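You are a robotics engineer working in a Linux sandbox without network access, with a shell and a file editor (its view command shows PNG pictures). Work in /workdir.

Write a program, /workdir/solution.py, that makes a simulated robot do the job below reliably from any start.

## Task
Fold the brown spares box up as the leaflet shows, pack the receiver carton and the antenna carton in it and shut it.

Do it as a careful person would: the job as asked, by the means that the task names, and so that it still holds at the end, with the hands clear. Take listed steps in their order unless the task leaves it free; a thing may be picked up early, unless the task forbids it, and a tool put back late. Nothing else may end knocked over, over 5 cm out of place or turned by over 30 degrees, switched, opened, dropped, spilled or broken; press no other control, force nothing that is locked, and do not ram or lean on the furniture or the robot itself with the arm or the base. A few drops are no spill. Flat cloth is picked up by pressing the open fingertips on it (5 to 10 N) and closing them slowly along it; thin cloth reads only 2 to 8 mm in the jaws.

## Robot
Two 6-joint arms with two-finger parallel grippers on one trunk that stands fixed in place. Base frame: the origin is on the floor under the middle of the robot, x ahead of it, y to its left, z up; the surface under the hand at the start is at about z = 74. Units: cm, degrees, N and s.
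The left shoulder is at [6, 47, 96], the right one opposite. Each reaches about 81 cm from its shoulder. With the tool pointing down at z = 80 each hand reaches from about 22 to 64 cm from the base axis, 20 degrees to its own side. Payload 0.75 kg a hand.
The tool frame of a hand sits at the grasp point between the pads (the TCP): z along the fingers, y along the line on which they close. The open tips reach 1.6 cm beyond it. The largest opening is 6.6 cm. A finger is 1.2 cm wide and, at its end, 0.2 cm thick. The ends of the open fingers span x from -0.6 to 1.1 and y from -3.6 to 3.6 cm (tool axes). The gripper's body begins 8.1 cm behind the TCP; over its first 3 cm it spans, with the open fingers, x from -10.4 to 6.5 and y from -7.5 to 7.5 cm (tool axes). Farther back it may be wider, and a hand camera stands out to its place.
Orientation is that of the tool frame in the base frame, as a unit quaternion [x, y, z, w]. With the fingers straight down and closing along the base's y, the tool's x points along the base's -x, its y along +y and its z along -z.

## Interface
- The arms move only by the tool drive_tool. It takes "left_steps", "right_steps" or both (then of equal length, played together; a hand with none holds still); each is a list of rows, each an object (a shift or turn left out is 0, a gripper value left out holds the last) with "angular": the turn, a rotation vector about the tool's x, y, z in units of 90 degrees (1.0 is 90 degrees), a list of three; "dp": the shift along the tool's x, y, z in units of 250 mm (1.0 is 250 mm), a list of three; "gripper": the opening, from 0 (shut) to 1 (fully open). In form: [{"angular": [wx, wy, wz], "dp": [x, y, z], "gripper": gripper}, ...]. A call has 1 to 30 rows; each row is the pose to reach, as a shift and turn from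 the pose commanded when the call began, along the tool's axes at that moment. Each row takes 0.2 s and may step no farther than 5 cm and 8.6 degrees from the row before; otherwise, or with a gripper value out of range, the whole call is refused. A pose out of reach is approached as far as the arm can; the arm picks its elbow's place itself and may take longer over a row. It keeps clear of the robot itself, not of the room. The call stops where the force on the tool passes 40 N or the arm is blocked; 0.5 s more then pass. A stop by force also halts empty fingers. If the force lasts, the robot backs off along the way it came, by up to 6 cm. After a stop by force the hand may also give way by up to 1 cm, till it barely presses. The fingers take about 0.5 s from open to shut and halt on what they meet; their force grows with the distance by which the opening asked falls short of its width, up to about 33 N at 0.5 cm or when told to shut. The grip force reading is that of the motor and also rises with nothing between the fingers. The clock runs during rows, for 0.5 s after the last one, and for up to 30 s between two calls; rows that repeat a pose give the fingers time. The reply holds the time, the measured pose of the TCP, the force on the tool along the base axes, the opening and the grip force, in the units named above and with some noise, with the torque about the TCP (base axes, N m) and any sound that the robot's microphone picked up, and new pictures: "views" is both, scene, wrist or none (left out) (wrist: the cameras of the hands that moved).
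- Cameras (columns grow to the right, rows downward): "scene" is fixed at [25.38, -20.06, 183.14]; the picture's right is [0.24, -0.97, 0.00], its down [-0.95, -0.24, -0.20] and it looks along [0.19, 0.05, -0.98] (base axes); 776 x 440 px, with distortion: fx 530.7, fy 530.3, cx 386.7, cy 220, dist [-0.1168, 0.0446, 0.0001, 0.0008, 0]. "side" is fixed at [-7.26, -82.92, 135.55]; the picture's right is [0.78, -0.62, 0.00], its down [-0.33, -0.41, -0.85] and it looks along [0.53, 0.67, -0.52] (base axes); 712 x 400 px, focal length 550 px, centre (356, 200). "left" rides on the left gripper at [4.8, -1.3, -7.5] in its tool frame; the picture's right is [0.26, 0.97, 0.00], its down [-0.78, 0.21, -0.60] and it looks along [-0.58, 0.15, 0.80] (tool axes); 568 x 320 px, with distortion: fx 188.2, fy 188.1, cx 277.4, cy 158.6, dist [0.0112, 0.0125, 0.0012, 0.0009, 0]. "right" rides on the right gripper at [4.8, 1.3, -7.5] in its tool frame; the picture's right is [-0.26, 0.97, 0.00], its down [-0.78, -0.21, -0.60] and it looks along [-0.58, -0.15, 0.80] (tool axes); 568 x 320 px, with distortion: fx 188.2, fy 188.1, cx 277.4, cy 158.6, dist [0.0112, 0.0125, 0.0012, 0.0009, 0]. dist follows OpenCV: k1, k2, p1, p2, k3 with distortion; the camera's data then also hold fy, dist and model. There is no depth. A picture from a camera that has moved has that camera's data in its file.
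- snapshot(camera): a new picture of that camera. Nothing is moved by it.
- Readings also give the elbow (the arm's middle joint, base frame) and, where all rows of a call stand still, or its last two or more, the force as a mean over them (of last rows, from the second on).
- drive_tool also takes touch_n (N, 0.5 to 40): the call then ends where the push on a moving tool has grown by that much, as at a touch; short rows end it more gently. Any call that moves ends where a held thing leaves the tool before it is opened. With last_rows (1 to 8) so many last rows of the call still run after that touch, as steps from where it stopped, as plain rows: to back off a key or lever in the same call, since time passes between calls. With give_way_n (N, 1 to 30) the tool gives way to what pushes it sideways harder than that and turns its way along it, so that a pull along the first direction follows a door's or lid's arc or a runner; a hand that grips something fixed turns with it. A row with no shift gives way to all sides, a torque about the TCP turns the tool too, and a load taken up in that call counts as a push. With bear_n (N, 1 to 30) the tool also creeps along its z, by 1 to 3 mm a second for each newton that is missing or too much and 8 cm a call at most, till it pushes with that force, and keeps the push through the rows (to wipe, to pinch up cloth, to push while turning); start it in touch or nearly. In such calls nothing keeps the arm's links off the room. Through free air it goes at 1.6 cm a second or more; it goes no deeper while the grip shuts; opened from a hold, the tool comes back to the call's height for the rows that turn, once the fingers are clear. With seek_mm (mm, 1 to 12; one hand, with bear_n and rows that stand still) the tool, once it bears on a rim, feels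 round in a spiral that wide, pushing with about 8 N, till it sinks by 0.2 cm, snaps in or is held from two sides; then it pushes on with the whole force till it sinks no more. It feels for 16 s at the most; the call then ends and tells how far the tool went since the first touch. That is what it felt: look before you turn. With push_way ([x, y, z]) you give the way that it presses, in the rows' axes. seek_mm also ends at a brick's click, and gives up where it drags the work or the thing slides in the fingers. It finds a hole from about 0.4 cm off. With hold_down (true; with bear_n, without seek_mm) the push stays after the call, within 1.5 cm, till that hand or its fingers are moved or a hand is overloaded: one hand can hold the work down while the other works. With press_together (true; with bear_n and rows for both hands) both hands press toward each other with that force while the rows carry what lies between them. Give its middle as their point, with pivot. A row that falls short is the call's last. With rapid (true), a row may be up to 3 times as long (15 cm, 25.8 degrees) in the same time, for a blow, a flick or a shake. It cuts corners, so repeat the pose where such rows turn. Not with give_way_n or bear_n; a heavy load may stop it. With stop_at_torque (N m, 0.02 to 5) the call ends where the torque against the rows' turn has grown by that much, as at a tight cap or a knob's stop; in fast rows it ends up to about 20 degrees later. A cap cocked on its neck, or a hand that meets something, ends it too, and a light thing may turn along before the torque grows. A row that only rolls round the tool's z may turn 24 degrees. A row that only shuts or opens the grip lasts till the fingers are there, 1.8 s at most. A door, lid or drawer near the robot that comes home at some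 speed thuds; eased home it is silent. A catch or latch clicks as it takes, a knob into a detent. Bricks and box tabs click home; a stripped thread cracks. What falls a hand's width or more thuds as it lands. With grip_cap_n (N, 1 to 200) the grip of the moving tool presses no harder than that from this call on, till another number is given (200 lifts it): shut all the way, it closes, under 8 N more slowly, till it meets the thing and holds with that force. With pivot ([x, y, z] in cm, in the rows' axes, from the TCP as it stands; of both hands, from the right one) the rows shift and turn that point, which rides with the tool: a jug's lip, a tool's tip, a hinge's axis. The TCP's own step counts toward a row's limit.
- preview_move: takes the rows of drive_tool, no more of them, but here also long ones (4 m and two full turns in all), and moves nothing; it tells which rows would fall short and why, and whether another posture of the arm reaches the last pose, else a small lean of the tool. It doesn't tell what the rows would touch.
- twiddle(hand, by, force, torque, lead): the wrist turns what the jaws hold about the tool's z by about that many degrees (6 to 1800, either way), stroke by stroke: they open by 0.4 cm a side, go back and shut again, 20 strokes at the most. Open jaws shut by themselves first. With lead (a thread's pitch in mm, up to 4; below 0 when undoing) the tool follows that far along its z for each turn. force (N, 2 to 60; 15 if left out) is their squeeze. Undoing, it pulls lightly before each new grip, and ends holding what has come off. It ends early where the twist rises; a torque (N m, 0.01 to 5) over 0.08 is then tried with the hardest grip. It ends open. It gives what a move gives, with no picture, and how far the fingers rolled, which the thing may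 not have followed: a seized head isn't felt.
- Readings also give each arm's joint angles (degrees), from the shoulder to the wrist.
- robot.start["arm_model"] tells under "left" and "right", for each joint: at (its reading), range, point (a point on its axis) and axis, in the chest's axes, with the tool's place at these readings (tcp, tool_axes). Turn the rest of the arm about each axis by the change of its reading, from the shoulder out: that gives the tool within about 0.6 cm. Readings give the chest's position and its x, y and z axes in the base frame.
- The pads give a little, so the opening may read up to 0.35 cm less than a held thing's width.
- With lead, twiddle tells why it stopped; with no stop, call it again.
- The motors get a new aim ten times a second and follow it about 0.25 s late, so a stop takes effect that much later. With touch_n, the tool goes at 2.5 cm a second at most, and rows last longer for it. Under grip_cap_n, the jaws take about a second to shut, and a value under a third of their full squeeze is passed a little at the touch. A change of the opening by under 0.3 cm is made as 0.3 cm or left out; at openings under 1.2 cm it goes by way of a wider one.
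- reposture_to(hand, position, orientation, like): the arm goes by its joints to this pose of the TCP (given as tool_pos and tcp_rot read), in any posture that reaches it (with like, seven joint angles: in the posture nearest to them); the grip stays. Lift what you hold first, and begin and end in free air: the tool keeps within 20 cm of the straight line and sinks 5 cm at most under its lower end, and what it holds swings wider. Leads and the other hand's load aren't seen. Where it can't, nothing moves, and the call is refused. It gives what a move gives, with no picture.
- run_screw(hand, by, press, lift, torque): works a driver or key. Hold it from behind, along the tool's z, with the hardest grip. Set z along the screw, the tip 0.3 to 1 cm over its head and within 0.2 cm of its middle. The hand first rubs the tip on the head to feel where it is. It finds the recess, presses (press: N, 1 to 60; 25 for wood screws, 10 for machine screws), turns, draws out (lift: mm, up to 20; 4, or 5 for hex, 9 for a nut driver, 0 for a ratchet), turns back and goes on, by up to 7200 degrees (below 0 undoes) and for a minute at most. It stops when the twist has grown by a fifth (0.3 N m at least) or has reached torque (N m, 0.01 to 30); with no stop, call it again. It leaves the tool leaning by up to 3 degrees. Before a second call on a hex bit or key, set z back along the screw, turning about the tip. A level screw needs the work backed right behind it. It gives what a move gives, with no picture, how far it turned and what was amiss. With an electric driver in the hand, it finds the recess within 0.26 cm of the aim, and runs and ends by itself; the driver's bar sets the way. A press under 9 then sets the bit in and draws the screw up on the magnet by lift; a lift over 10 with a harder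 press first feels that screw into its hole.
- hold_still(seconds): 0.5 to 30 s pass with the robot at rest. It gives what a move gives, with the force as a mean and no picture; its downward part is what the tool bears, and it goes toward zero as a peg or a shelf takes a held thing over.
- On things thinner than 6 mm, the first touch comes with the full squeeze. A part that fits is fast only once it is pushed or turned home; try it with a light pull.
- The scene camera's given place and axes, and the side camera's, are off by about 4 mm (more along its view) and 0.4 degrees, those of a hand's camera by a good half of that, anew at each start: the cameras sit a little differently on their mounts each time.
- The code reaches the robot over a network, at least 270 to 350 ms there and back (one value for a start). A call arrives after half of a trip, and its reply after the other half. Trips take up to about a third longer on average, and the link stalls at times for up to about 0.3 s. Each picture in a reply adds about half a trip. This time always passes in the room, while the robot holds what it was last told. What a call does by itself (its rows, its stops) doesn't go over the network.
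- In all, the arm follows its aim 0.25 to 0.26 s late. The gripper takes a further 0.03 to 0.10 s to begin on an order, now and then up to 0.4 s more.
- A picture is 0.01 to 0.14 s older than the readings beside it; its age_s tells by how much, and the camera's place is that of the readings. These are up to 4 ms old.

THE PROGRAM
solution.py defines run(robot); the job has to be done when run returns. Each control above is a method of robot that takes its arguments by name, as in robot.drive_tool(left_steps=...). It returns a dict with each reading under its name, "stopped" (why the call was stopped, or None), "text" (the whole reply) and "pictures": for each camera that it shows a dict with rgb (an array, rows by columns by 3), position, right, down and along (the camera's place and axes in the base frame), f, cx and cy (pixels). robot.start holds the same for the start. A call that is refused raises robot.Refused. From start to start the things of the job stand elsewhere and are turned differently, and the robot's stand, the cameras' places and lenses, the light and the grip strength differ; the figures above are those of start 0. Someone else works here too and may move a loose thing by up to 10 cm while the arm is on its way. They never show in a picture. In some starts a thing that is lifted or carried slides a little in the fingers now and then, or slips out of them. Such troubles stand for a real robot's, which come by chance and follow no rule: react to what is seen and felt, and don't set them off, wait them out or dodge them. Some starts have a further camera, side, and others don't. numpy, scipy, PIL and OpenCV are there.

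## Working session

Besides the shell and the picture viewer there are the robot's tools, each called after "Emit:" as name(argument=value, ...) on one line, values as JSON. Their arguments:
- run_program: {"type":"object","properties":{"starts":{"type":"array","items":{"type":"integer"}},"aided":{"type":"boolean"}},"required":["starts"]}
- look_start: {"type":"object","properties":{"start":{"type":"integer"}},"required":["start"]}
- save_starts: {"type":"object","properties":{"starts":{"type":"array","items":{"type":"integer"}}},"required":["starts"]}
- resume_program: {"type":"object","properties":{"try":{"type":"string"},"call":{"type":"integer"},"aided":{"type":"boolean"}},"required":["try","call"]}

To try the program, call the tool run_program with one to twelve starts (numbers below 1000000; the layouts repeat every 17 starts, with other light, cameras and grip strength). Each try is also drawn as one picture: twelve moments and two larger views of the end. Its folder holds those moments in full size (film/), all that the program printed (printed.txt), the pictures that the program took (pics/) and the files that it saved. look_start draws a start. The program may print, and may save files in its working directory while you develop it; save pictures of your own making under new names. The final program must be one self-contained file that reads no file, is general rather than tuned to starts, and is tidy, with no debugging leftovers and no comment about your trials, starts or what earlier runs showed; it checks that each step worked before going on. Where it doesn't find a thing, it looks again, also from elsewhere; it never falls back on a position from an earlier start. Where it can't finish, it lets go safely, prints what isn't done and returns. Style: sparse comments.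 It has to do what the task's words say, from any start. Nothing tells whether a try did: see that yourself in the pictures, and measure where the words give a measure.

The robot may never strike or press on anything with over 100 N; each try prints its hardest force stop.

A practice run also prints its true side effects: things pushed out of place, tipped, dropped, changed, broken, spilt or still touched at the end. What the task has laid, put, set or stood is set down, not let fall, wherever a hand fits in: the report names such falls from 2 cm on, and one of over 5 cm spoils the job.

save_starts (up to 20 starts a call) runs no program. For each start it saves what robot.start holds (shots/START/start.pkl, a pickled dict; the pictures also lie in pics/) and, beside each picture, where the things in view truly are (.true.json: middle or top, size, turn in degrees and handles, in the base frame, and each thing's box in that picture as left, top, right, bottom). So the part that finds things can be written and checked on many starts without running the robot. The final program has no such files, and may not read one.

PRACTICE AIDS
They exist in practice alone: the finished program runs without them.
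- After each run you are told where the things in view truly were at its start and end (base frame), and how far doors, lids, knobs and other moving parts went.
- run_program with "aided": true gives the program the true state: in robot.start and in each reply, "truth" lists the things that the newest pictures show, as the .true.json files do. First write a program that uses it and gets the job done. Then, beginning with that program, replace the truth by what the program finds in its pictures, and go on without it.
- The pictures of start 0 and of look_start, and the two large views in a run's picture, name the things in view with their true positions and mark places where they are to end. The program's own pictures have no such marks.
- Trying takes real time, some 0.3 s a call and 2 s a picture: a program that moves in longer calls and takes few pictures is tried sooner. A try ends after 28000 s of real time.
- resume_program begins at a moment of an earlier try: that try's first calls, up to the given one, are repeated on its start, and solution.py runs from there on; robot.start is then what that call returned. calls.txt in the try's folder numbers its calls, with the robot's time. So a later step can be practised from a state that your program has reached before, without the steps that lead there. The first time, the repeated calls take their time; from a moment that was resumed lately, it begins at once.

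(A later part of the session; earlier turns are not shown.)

View /workdir/a.png

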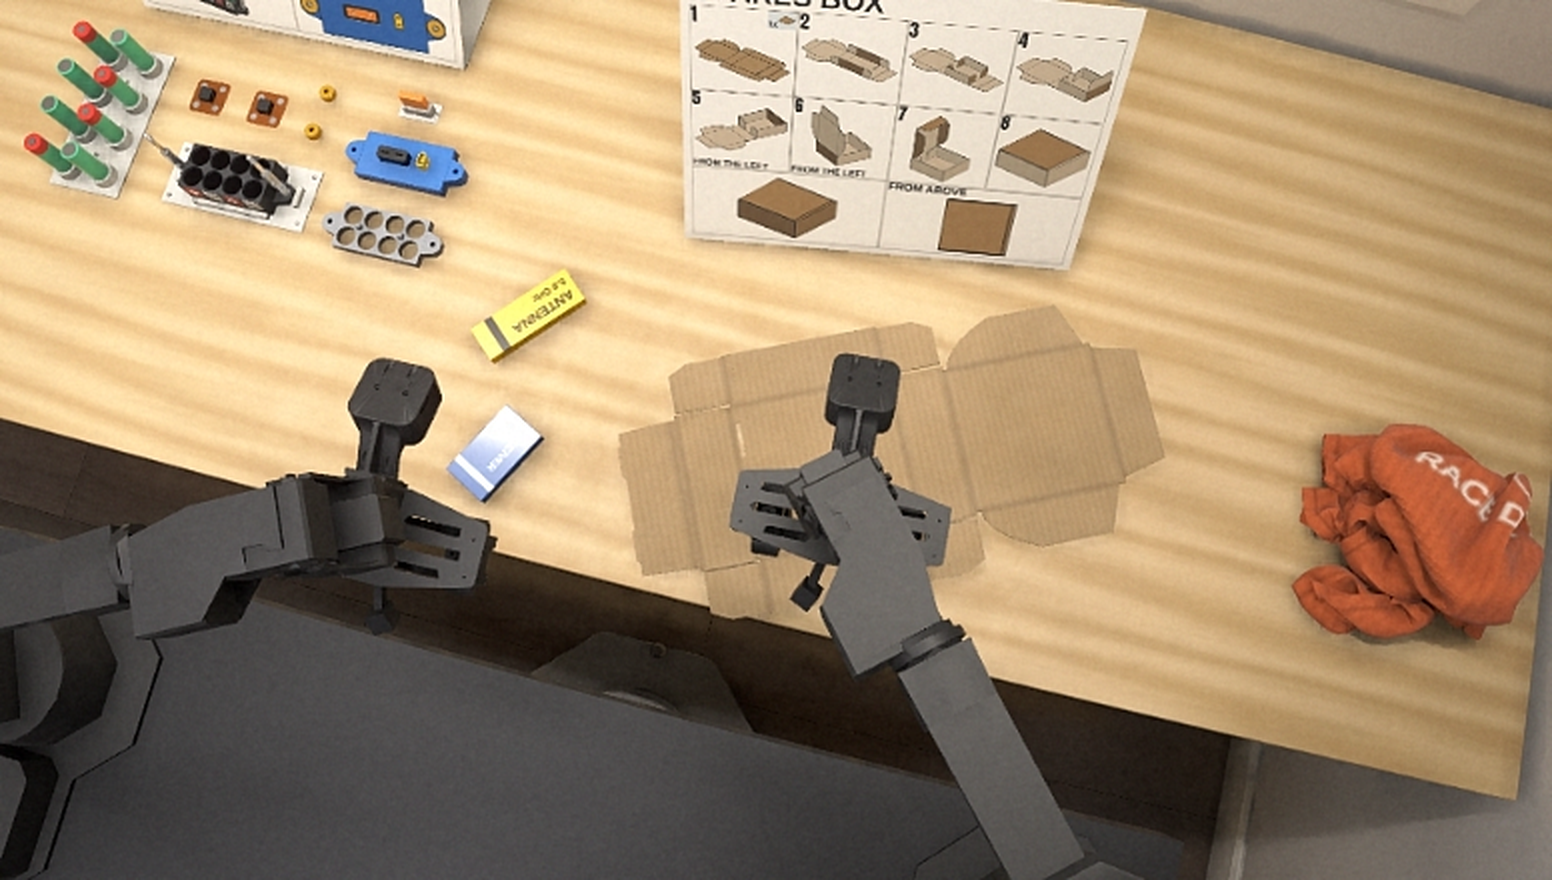

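View /workdir/b.png

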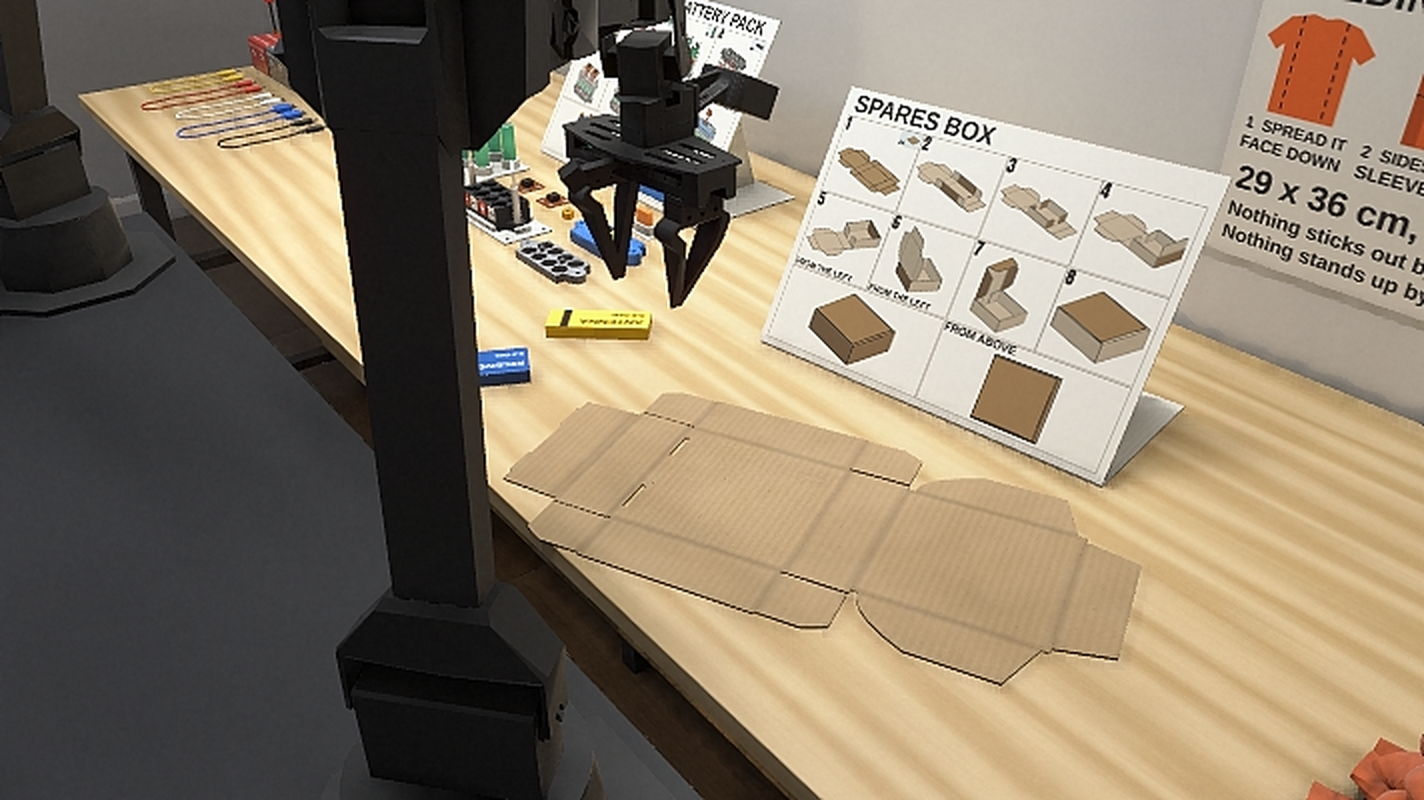

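View /workdir/m0.png

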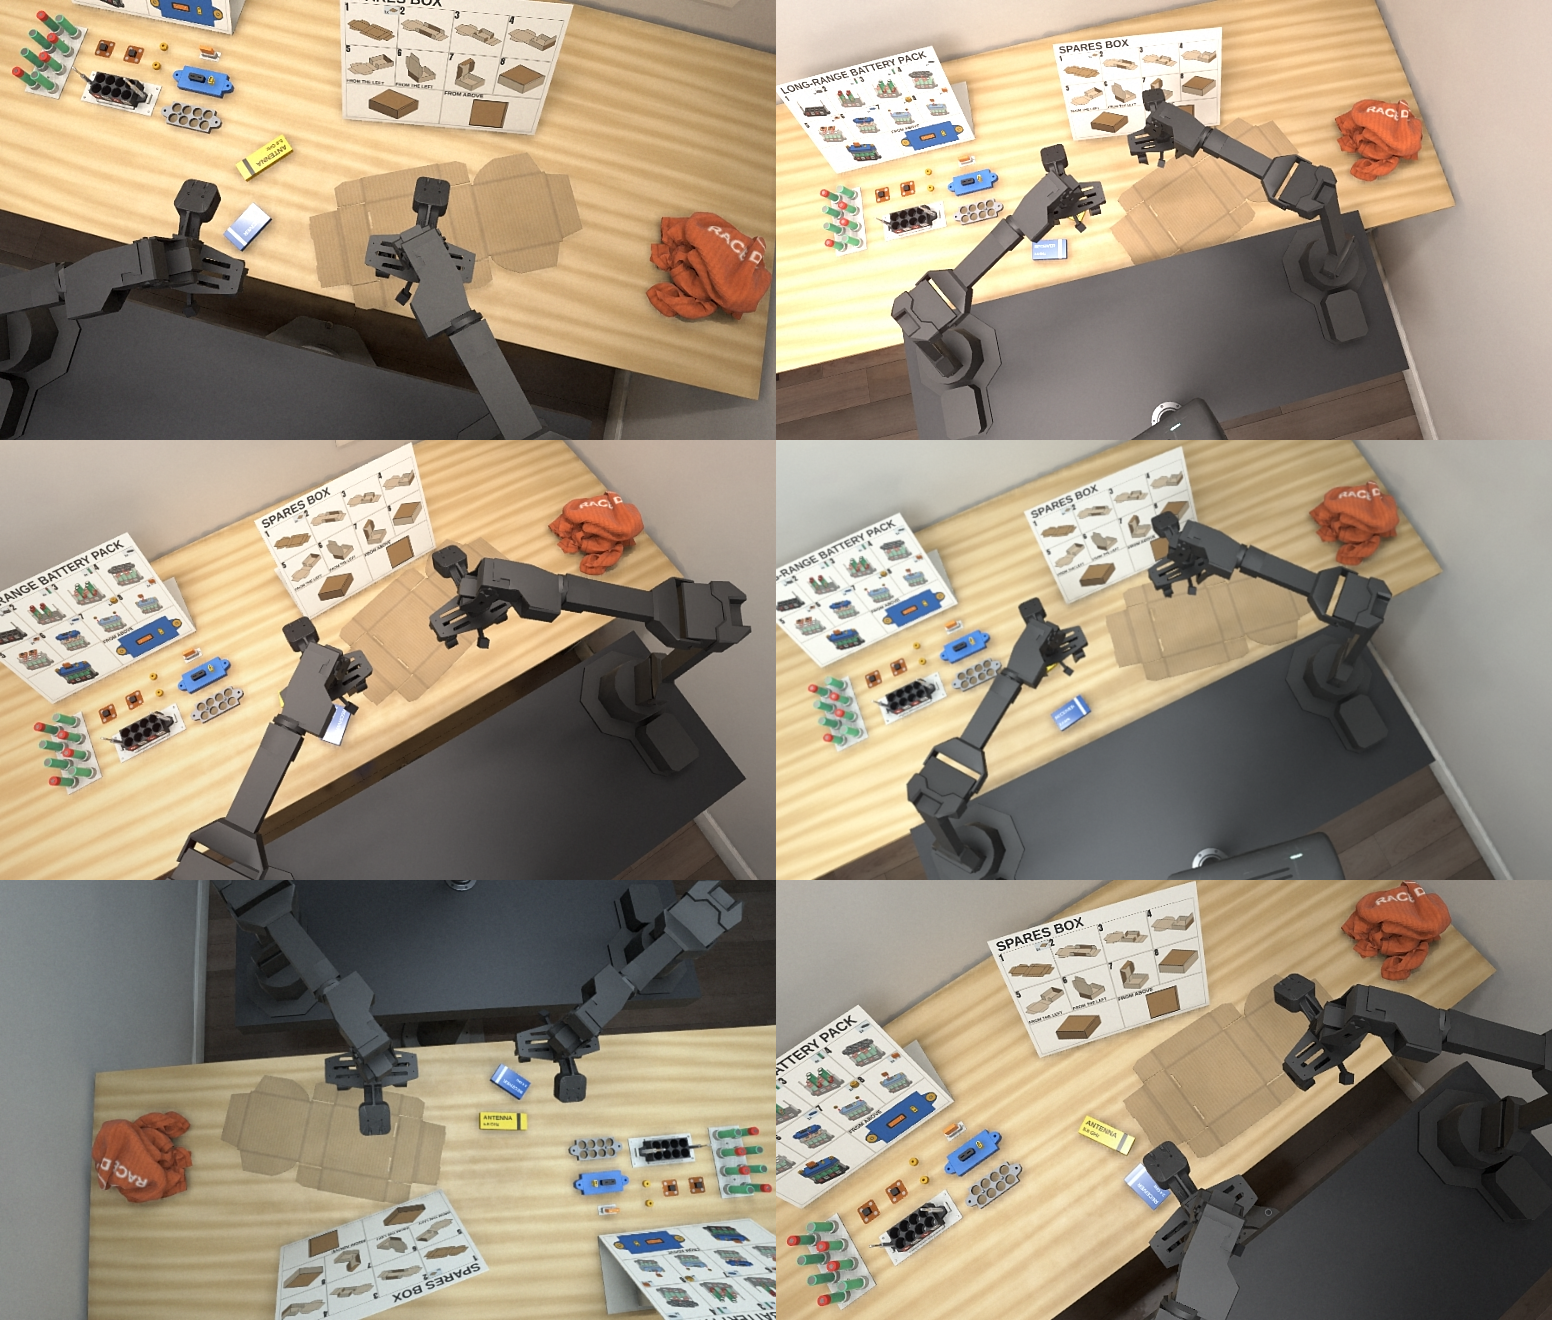

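View /workdir/m1.png

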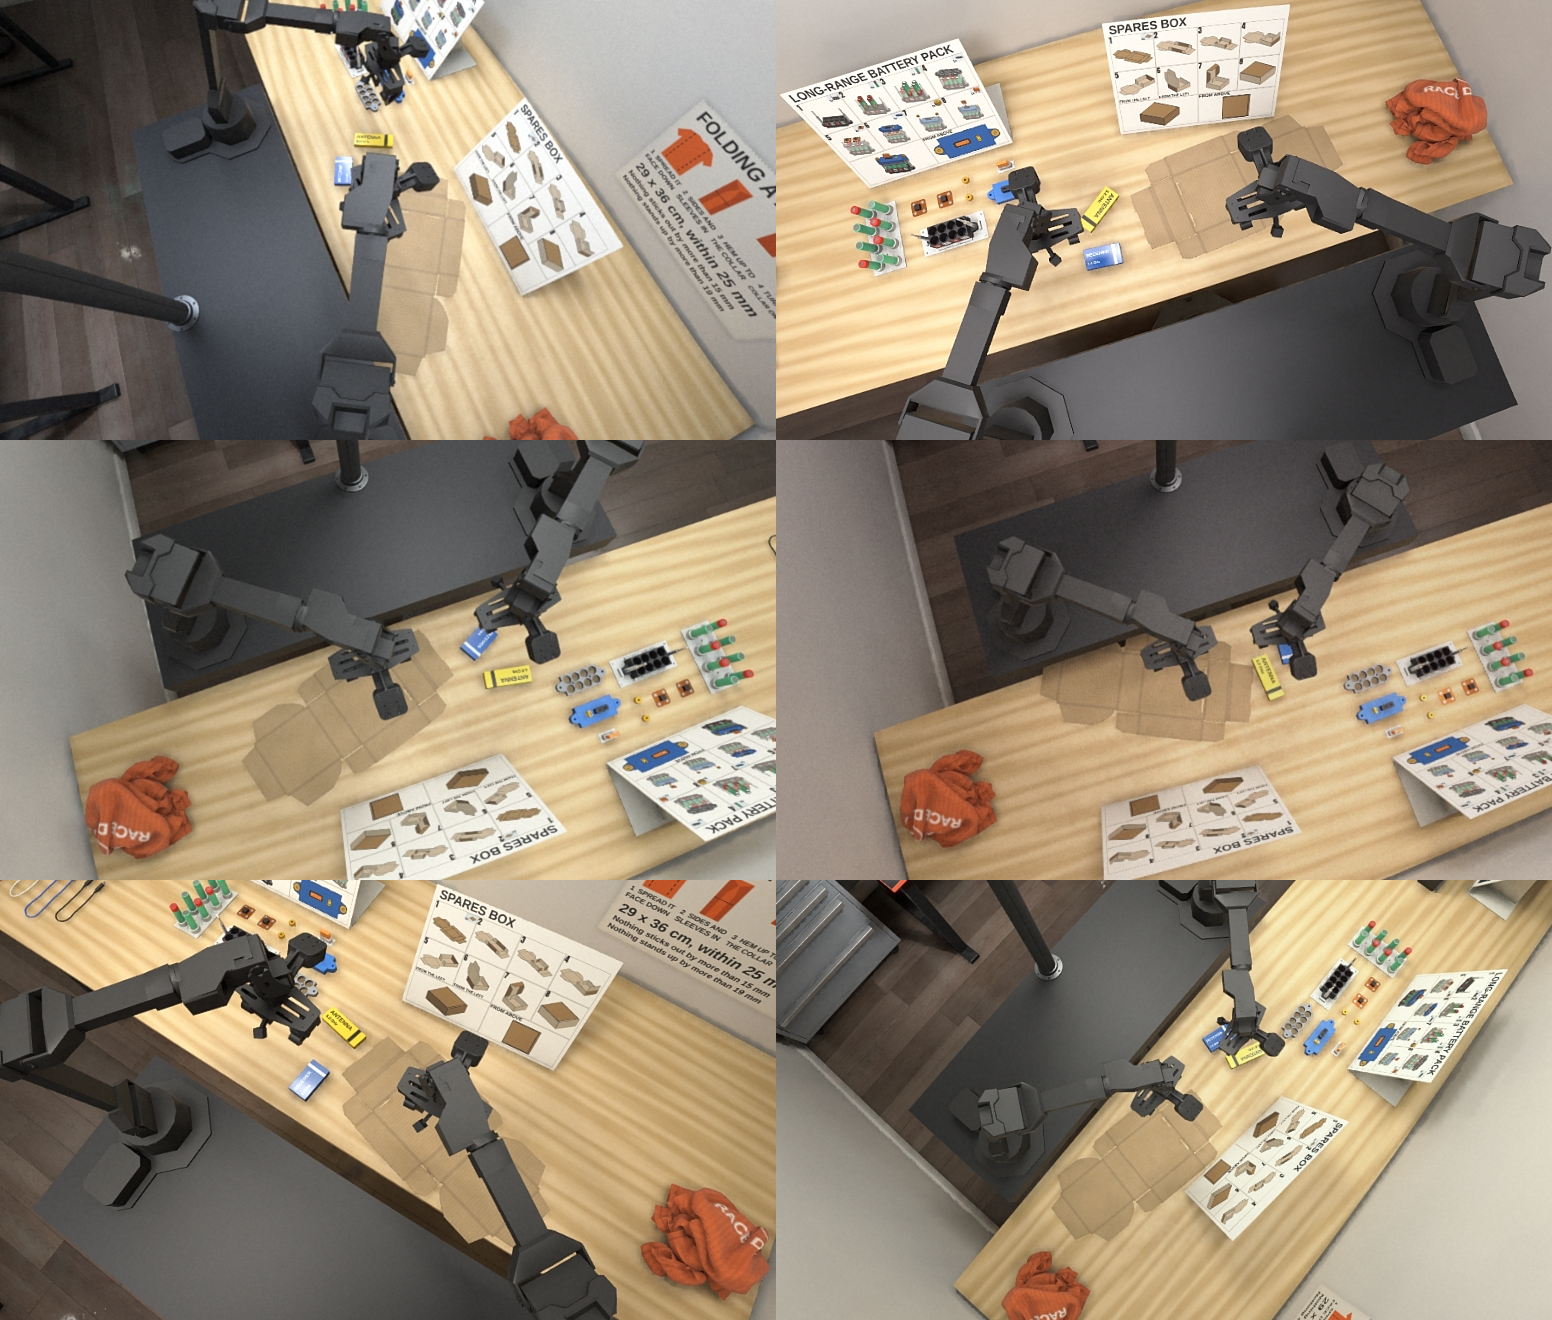

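View /workdir/m2.png

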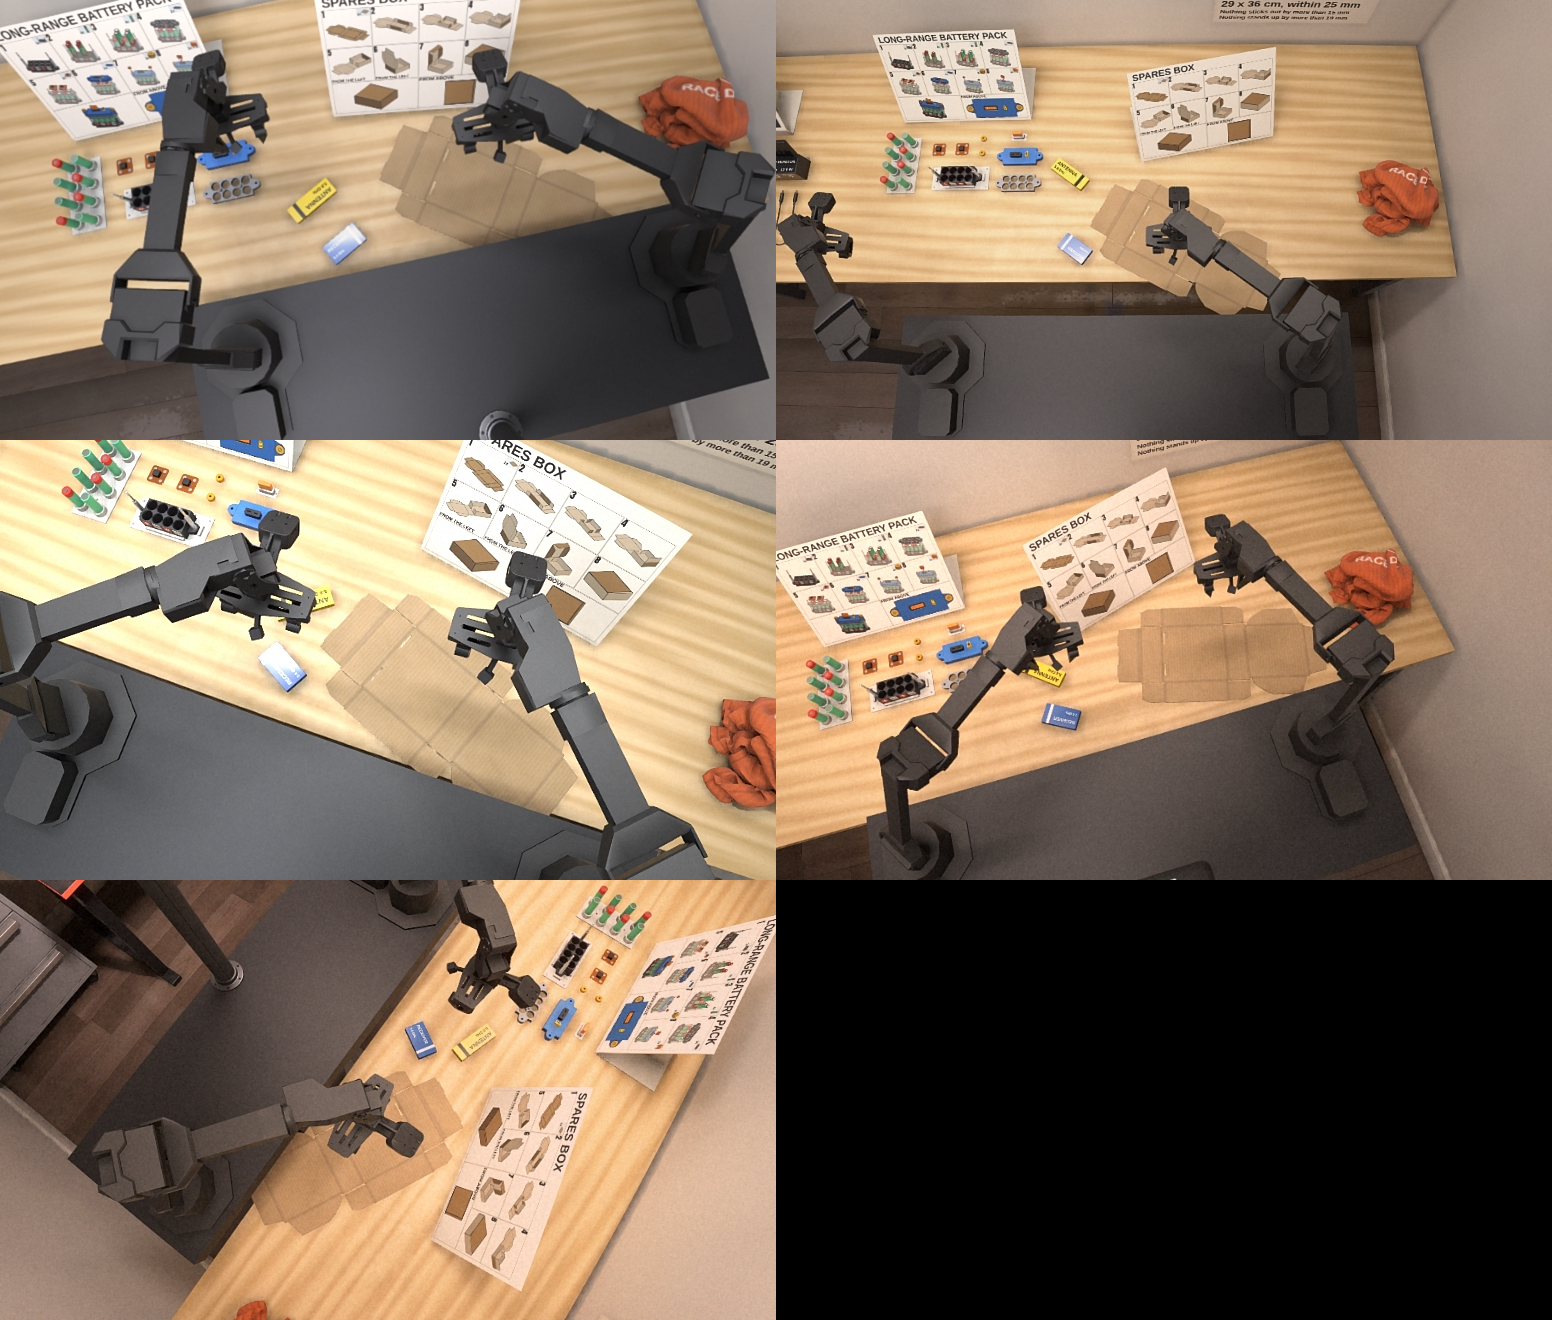

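```bash
cd /workdir; cat > tab.py <<'E'
import json,glob,pickle,numpy as np
for i in range(17):
    T={}
    for f in glob.glob(f'shots/{i}/pics/*.true.json'):
        for t in json.load(open(f))['things']: T[t['name']]=t
    s=pickle.load(open(f'shots/{i}/start.pkl','rb'))
    b=T['brown spares box']
    print(i,b['centre'],b['size'],b['yaw'],'|',[(T[n]['centre'],T[n]['size'],T[n]['yaw']) if n in T else None for n in('receiver carton','antenna carton')], list(s['pictures']), s['pictures']['scene']['position'], s['pictures']['scene']['f'], s['chest position'])
    if i in(0,1,4,7):
        a=np.radians(b['yaw']);R=np.array([[np.cos(a),-np.sin(a),0],[np.sin(a),np.cos(a),0],[0,0,1]]);c=np.array(b['centre'])
        for n,t in T.items():
            if 'box' in n and 'pivot' in t:
                print('   ',n,np.round(R.T@(t['centre']-c),1),'piv',np.round(R.T@(t['pivot']-c),2),'ax',np.round(R.T@t['axis'],1),[np.round(R.T@(h-c),1) for h in np.array(t.get('handles',[]))],t['shut_open'])
            elif 'box' in n: print('   ',t)
E
python3 tab.py
```

```text
0 [45.5, -20.2, 74.1] [16.3, 17.3, 0.3] -155.0 | [([38.3, 13.6, 74.8], [9.2, 5.2, 1.6], 153.0), ([53.7, 14.5, 74.8], [12.0, 4.2, 1.6], 139.0)] ['scene', 'right', 'left', 'side'] [ 25.38 -20.06 183.14] 530.7 [-0.01, 0.01, 96.01]
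    {'name': 'brown spares box', 'centre': [45.5, -20.2, 74.1], 'size': [16.3, 17.3, 0.3], 'yaw': -155.0, 'tilt': 0, 'foot_top_z': [74.0, 74.3], 'box': [66, 39, 182, 105]}
    {'name': 'brown spares box inside', 'top': [45.6, -20.3, 74.3], 'size': [13.6, 13.6], 'yaw': -155.0}
    brown spares box right side [11.  -0.1  0. ] piv [ 8.14 -0.05  0.  ] ax [-0. -1.  0.] [] [90.0, 0.0]
    brown spares box right front ear [ 11.  -11.3   0. ] piv [11.1  -8.38  0.  ] ax [-1.  0.  0.] [array([ 10.6, -13.5,   0. ])] [90.0, 0.0]
    brown spares box right back ear [11.  11.2  0. ] piv [11.05  8.31  0.  ] ax [ 1. -0.  0.] [array([10.6, 13.5,  0. ])] [90.0, 0.0]
    brown spares box front wall [  0.  -11.6   0. ] piv [ 0.01 -8.72  0.  ] ax [-1.  0.  0.] [] [90.0, 0.0]
    brown spares box wall top [  0.  -14.8   0. ] piv [  0.03 -14.36   0.  ] ax [-1.  0.  0.] [] [90.0, 0.0]
    brown spares box back wall [-0.  11.5  0. ] piv [-0.06  8.63  0.  ] ax [ 1. -0.  0.] [] [90.0, 0.0]
    brown spares box inner wall [  0.  -17.9   0. ] piv [ 1.000e-02 -1.512e+01  0.000e+00] ax [-1.  0.  0.] [array([  0. , -19.9,   0. ])] [90.0, 0.0]
    brown spares box left side [-11.  -0.   0.] piv [-8.19 -0.04  0.  ] ax [0. 1. 0.] [] [90.0, 0.0]
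    brown spares box left front ear [-11.  -11.3   0. ] piv [-11.09  -8.4    0.  ] ax [-1.  0.  0.] [array([ -9.9, -13.6,   0. ])] [90.0, 0.0]
    brown spares box left back ear [-11.   11.2   0. ] piv [-11.05   8.24   0.  ] ax [ 1. -0.  0.] [array([-9.9, 13.5,  0. ])] [90.0, 0.0]
    brown spares box right lid wing [ 9.9 22.9  0. ] piv [ 7.62 22.49  0.  ] ax [-0. -1.  0.] [array([11.7, 24.2,  0. ])] [90.0, 0.0]
    brown spares box lid [ 0.  22.5  0. ] piv [-0.03 14.36  0.  ] ax [ 1. -0.  0.] [] [90.0, 0.0]
1 [31.5, -18.0, 74.1] [16.3, 17.3, 0.3] -158.0 | [([28.6, 20.9, 74.8], [9.2, 5.2, 1.6], -101.0), ([39.1, 15.0, 74.8], [12.0, 4.2, 1.6], 54.0)] ['scene', 'right', 'left', 'side'] [ -2.45  -2.25 215.08] 530.7 [-0.0, 0.0, 96.01]
    {'name': 'brown spares box', 'centre': [31.5, -18.0, 74.1], 'size': [16.3, 17.3, 0.3], 'yaw': -158.0, 'tilt': 0, 'foot_top_z': [74.0, 74.3], 'box': [25, -14, 181, 82]}
    {'name': 'brown spares box inside', 'top': [31.5, -18.1, 74.3], 'size': [13.6, 13.6], 'yaw': -158.0}
    brown spares box left side [-11.   -0.1   0. ] piv [-8.12 -0.06  0.  ] ax [-0.  1.  0.] [] [90.0, 0.0]
    brown spares box left front ear [-10.9 -11.3   0. ] piv [-11.04  -8.37   0.  ] ax [-1. -0.  0.] [array([ -9.8, -13.6,   0. ])] [90.0, 0.0]
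    brown spares box left back ear [-11.   11.1   0. ] piv [-11.11   8.26   0.  ] ax [1. 0. 0.] [array([-9.9, 13.5,  0. ])] [90.0, 0.0]
    brown spares box front wall [  0.1 -11.6   0. ] piv [ 0.03 -8.75  0.  ] ax [-1. -0.  0.] [] [90.0, 0.0]
    brown spares box wall top [  0.1 -14.8   0. ] piv [  0.02 -14.35   0.  ] ax [-1. -0.  0.] [] [90.0, 0.0]
    brown spares box back wall [-0.  11.4  0. ] piv [0.03 8.62 0.  ] ax [1. 0. 0.] [] [90.0, 0.0]
    {'name': 'box leaflet', 'centre': [64.9, -13.7, 87.3], 'size': [42.0, 19.3, 26.5], 'yaw': -97.0, 'tilt': 0, 'foot_top_z': [74.0, 100.5], 'box': [35, 114, 237, 316]}
    brown spares box inner wall [  0.1 -17.9   0. ] piv [  0.04 -15.12   0.  ] ax [-1. -0.  0.] [array([  0.1, -19.9,   0. ])] [90.0, 0.0]
    brown spares box right side [11. -0.  0.] piv [ 8.17 -0.07  0.  ] ax [ 0. -1.  0.] [] [90.0, 0.0]
    brown spares box right front ear [ 11.1 -11.3   0. ] piv [11.08 -8.36  0.  ] ax [-1. -0.  0.] [array([ 10.6, -13.6,   0. ])] [90.0, 0.0]
    brown spares box right back ear [11.  11.2  0. ] piv [11.1   8.24  0.  ] ax [1. 0. 0.] [array([10.5, 13.5,  0. ])] [90.0, 0.0]
    brown spares box left lid wing [-10.   22.8   0. ] piv [-7.76 22.44  0.  ] ax [-0.  1.  0.] [array([-11.8,  24.2,   0. ])] [90.0, 0.0]
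2 [47.4, -14.1, 74.1] [16.3, 17.3, 0.3] -164.0 | [([35.0, 14.5, 74.8], [9.2, 5.2, 1.6], 133.0), ([45.8, 18.1, 74.8], [12.0, 4.2, 1.6], -105.0)] ['scene', 'right', 'left', 'side'] [ 13.18  12.93 177.46] 424.7 [0.0, -0.01, 96.02]
3 [37.5, -23.3, 74.1] [16.3, 17.3, 0.3] 169.0 | [([28.2, 14.7, 74.8], [9.2, 5.2, 1.6], -81.0), ([43.1, 16.7, 74.8], [12.0, 4.2, 1.6], -75.0)] ['scene', 'right', 'left', 'side'] [ -3.19   3.79 210.98] 530.7 [0.0, 0.0, 95.99]
4 [47.3, -31.6, 74.2] [16.3, 17.3, 0.3] 166.0 | [([34.9, 8.1, 74.8], [9.2, 5.2, 1.6], -129.0), ([45.0, 4.9, 74.8], [12.0, 4.2, 1.6], 84.0)] ['scene', 'right', 'left', 'side'] [ 56.82 -26.49 179.9 ] 422.3 [0.0, -0.0, 96.02]
    {'name': 'brown spares box', 'centre': [47.3, -31.6, 74.2], 'size': [16.3, 17.3, 0.3], 'yaw': 166.0, 'tilt': 0, 'foot_top_z': [74.0, 74.3], 'box': [-45, -10, 94, 102]}
    {'name': 'brown spares box inside', 'top': [47.2, -31.7, 74.3], 'size': [13.6, 13.6], 'yaw': 166.0}
    brown spares box right side [11.1 -0.1 -0.1] piv [ 8.17 -0.13  0.  ] ax [-0. -1.  0.] [] [90.0, 0.0]
    brown spares box right front ear [ 11.  -11.4   0. ] piv [11.08 -8.47 -0.1 ] ax [-1.  0.  0.] [array([ 10.5, -13.7,   0. ])] [90.0, 0.0]
    brown spares box front wall [ -0.1 -11.6  -0.1] piv [-0.01 -8.66  0.  ] ax [-1.  0.  0.] [] [90.0, 0.0]
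    brown spares box right back ear [11.1 11.1 -0.1] piv [11.14  8.24 -0.1 ] ax [ 1. -0.  0.] [array([10.7, 13.4, -0.1])] [90.0, 0.0]
    brown spares box wall top [ -0.1 -14.8  -0.1] piv [ -0.13 -14.36  -0.1 ] ax [-1.  0.  0.] [] [90.0, 0.0]
    brown spares box back wall [ 0.1 11.5  0. ] piv [ 0.1   8.68 -0.1 ] ax [ 1. -0.  0.] [] [90.0, 0.0]
    brown spares box inner wall [ -0.1 -17.9  -0.1] piv [ -0.06 -15.06  -0.1 ] ax [-1.  0.  0.] [array([ -0.1, -19.9,  -0.1])] [90.0, 0.0]
    brown spares box left side [-11.    0.   -0.1] piv [-8.15  0.03 -0.1 ] ax [0. 1. 0.] [] [90.0, 0.0]
    brown spares box left front ear [-11.  -11.2   0. ] piv [-11.14  -8.24   0.  ] ax [-1.  0.  0.] [array([ -9.9, -13.5,   0. ])] [90.0, 0.0]
    brown spares box left back ear [-10.9  11.3  -0.1] piv [-10.96   8.4   -0.1 ] ax [ 1. -0.  0.] [array([-9.8, 13.5, -0.1])] [90.0, 0.0]
    brown spares box right lid wing [10.1 22.7  0. ] piv [ 7.9  22.48  0.  ] ax [-0. -1.  0.] [array([12. , 24.1,  0. ])] [90.0, 0.0]
5 [49.6, -15.7, 74.1] [16.3, 17.3, 0.3] 179.0 | [([38.9, 11.6, 74.8], [9.2, 5.2, 1.6], 9.0), ([53.1, 12.2, 74.8], [12.0, 4.2, 1.6], -152.0)] ['scene', 'right', 'left', 'side'] [ 31.42  13.1  177.84] 473.0 [-0.01, -0.0, 96.0]
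6 [40.8, -3.2, 74.1] [16.3, 17.3, 0.3] 145.0 | [([31.0, 24.7, 74.8], [9.2, 5.2, 1.6], 65.0), ([43.6, 30.9, 74.8], [12.0, 4.2, 1.6], -27.0)] ['scene', 'right', 'left', 'side'] [ 20.56 -29.13 170.82] 365.5 [-0.01, 0.01, 95.99]
7 [46.0, -11.4, 74.1] [16.3, 17.3, 0.3] -175.0 | [([38.5, 20.7, 74.8], [9.2, 5.2, 1.6], -95.0), ([50.5, 18.5, 74.8], [12.0, 4.2, 1.6], 127.0)] ['scene', 'right', 'left', 'side'] [ 22.7    9.07 177.72] 410.2 [-0.0, -0.03, 95.98]
    {'name': 'brown spares box', 'centre': [46.0, -11.4, 74.1], 'size': [16.3, 17.3, 0.3], 'yaw': -175.0, 'tilt': 0, 'foot_top_z': [74.0, 74.3], 'box': [-47, -23, 72, 96]}
    {'name': 'brown spares box inside', 'top': [46.1, -11.5, 74.3], 'size': [13.6, 13.6], 'yaw': -175.0}
    brown spares box right side [10.9 -0.1  0. ] piv [ 8.13 -0.01  0.  ] ax [ 0. -1.  0.] [] [90.0, 0.0]
    brown spares box inner wall [ -0.1 -17.9   0. ] piv [-1.000e-02 -1.506e+01  0.000e+00] ax [-1. -0.  0.] [array([ -0. , -19.9,   0. ])] [90.0, 0.0]
    brown spares box right back ear [10.9 11.2  0. ] piv [11.06  8.27  0.  ] ax [1. 0. 0.] [array([10.5, 13.4,  0. ])] [90.0, 0.0]
    brown spares box right front ear [ 11.  -11.3   0. ] piv [11.01 -8.39  0.  ] ax [-1. -0.  0.] [array([ 10.6, -13.6,   0. ])] [90.0, 0.0]
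    brown spares box wall top [ -0.1 -14.7   0. ] piv [ -0.06 -14.45   0.  ] ax [-1. -0.  0.] [] [90.0, 0.0]
    brown spares box back wall [-0.  11.4  0. ] piv [-0.05  8.64  0.  ] ax [1. 0. 0.] [] [90.0, 0.0]
    brown spares box front wall [ -0.1 -11.5   0. ] piv [-0.06 -8.73  0.  ] ax [-1. -0.  0.] [] [90.0, 0.0]
    brown spares box right lid wing [ 9.9 22.8  0. ] piv [ 7.69 22.52  0.  ] ax [ 0. -1.  0.] [array([11.8, 24.2,  0. ])] [90.0, 0.0]
    brown spares box left side [-11.  -0.   0.] piv [-8.24 -0.08  0.  ] ax [-0.  1.  0.] [] [90.0, 0.0]
8 [35.1, -14.1, 74.1] [16.3, 17.3, 0.3] -164.0 | [([30.6, 17.0, 74.8], [9.2, 5.2, 1.6], -62.0), ([41.8, 20.4, 74.8], [12.0, 4.2, 1.6], -101.0)] ['scene', 'right', 'left', 'side'] [ 48.99 -14.88 181.63] 428.3 [0.02, 0.01, 96.0]
9 [33.4, -16.7, 74.1] [16.3, 17.3, 0.3] 155.0 | [([33.4, 16.0, 74.8], [9.2, 5.2, 1.6], -8.0), ([39.6, 7.6, 74.8], [12.0, 4.2, 1.6], 2.0)] ['scene', 'right', 'left', 'side'] [ 55.64 -27.55 212.79] 530.7 [0.02, -0.0, 96.0]
10 [40.5, 1.8, 74.1] [16.3, 17.3, 0.3] 164.0 | [([33.3, 29.1, 74.8], [9.2, 5.2, 1.6], -5.0), ([49.5, 30.0, 74.8], [12.0, 4.2, 1.6], -103.0)] ['scene', 'right', 'left', 'side'] [ 11.88  -6.1  172.46] 435.7 [0.01, 0.0, 96.0]
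11 [39.7, -22.0, 74.1] [16.3, 17.3, 0.3] 168.0 | [([33.0, 17.8, 74.8], [9.2, 5.2, 1.6], 72.0), ([43.0, 18.7, 74.8], [12.0, 4.2, 1.6], -116.0)] ['scene', 'right', 'left', 'side'] [ 46.66 -25.62 216.47] 466.0 [-0.01, -0.01, 96.01]
12 [33.3, -8.1, 74.1] [16.3, 17.3, 0.3] 145.0 | [([25.2, 24.2, 74.8], [9.2, 5.2, 1.6], -62.0), ([36.9, 29.8, 74.8], [12.0, 4.2, 1.6], 119.0)] ['scene', 'right', 'left', 'side'] [ 12.64  16.21 176.78] 440.6 [0.01, 0.01, 95.99]
13 [42.0, -10.6, 74.1] [16.3, 17.3, 0.3] 151.0 | [([38.2, 15.1, 74.8], [9.2, 5.2, 1.6], 54.0), ([61.6, 17.6, 74.8], [12.0, 4.2, 1.6], -127.0)] ['scene', 'right', 'left', 'side'] [  1.68 -10.88 226.51] 530.7 [-0.01, 0.01, 96.01]
14 [34.6, -10.9, 74.1] [16.3, 17.3, 0.3] 158.0 | [([28.8, 16.6, 74.8], [9.2, 5.2, 1.6], 61.0), ([42.6, 17.2, 74.8], [12.0, 4.2, 1.6], 126.0)] ['scene', 'right', 'left', 'side'] [ 15.49  -9.93 179.37] 530.7 [-0.02, -0.01, 95.99]
15 [38.7, -27.5, 74.1] [16.3, 17.3, 0.3] 165.0 | [([31.3, 11.1, 74.8], [9.2, 5.2, 1.6], 61.0), ([44.9, 13.2, 74.8], [12.0, 4.2, 1.6], 51.0)] ['scene', 'right', 'left', 'side'] [-11.69  -4.99 206.89] 530.7 [0.0, 0.0, 96.0]
16 [35.4, -11.6, 74.1] [16.3, 17.3, 0.3] 152.0 | [([29.6, 16.3, 74.8], [9.2, 5.2, 1.6], -32.0), ([41.7, 23.9, 74.8], [12.0, 4.2, 1.6], -109.0)] ['scene', 'right', 'left', 'side'] [ 43.06 -19.81 178.84] 410.5 [-0.0, -0.01, 95.99]
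```

```bash
cd /workdir; python3 -c "
from PIL import Image
ims=[Image.open(f'shots/{i}/pics/000_side.png') for i in range(17)]
for k in range(2):
    M=Image.new('RGB',(712*3,400*3))
    for j in range(9):
        if k*9+j<17: M.paste(ims[k*9+j],((j%3)*712,(j//3)*400))
    M.save(f'm{k}.png')
im=Image.open('shots/0/pics/000_scene.png').crop((330,0,580,140)); im.resize((1500,840),Image.LANCZOS).save('a.png')
"
```

```text
(no output)
```

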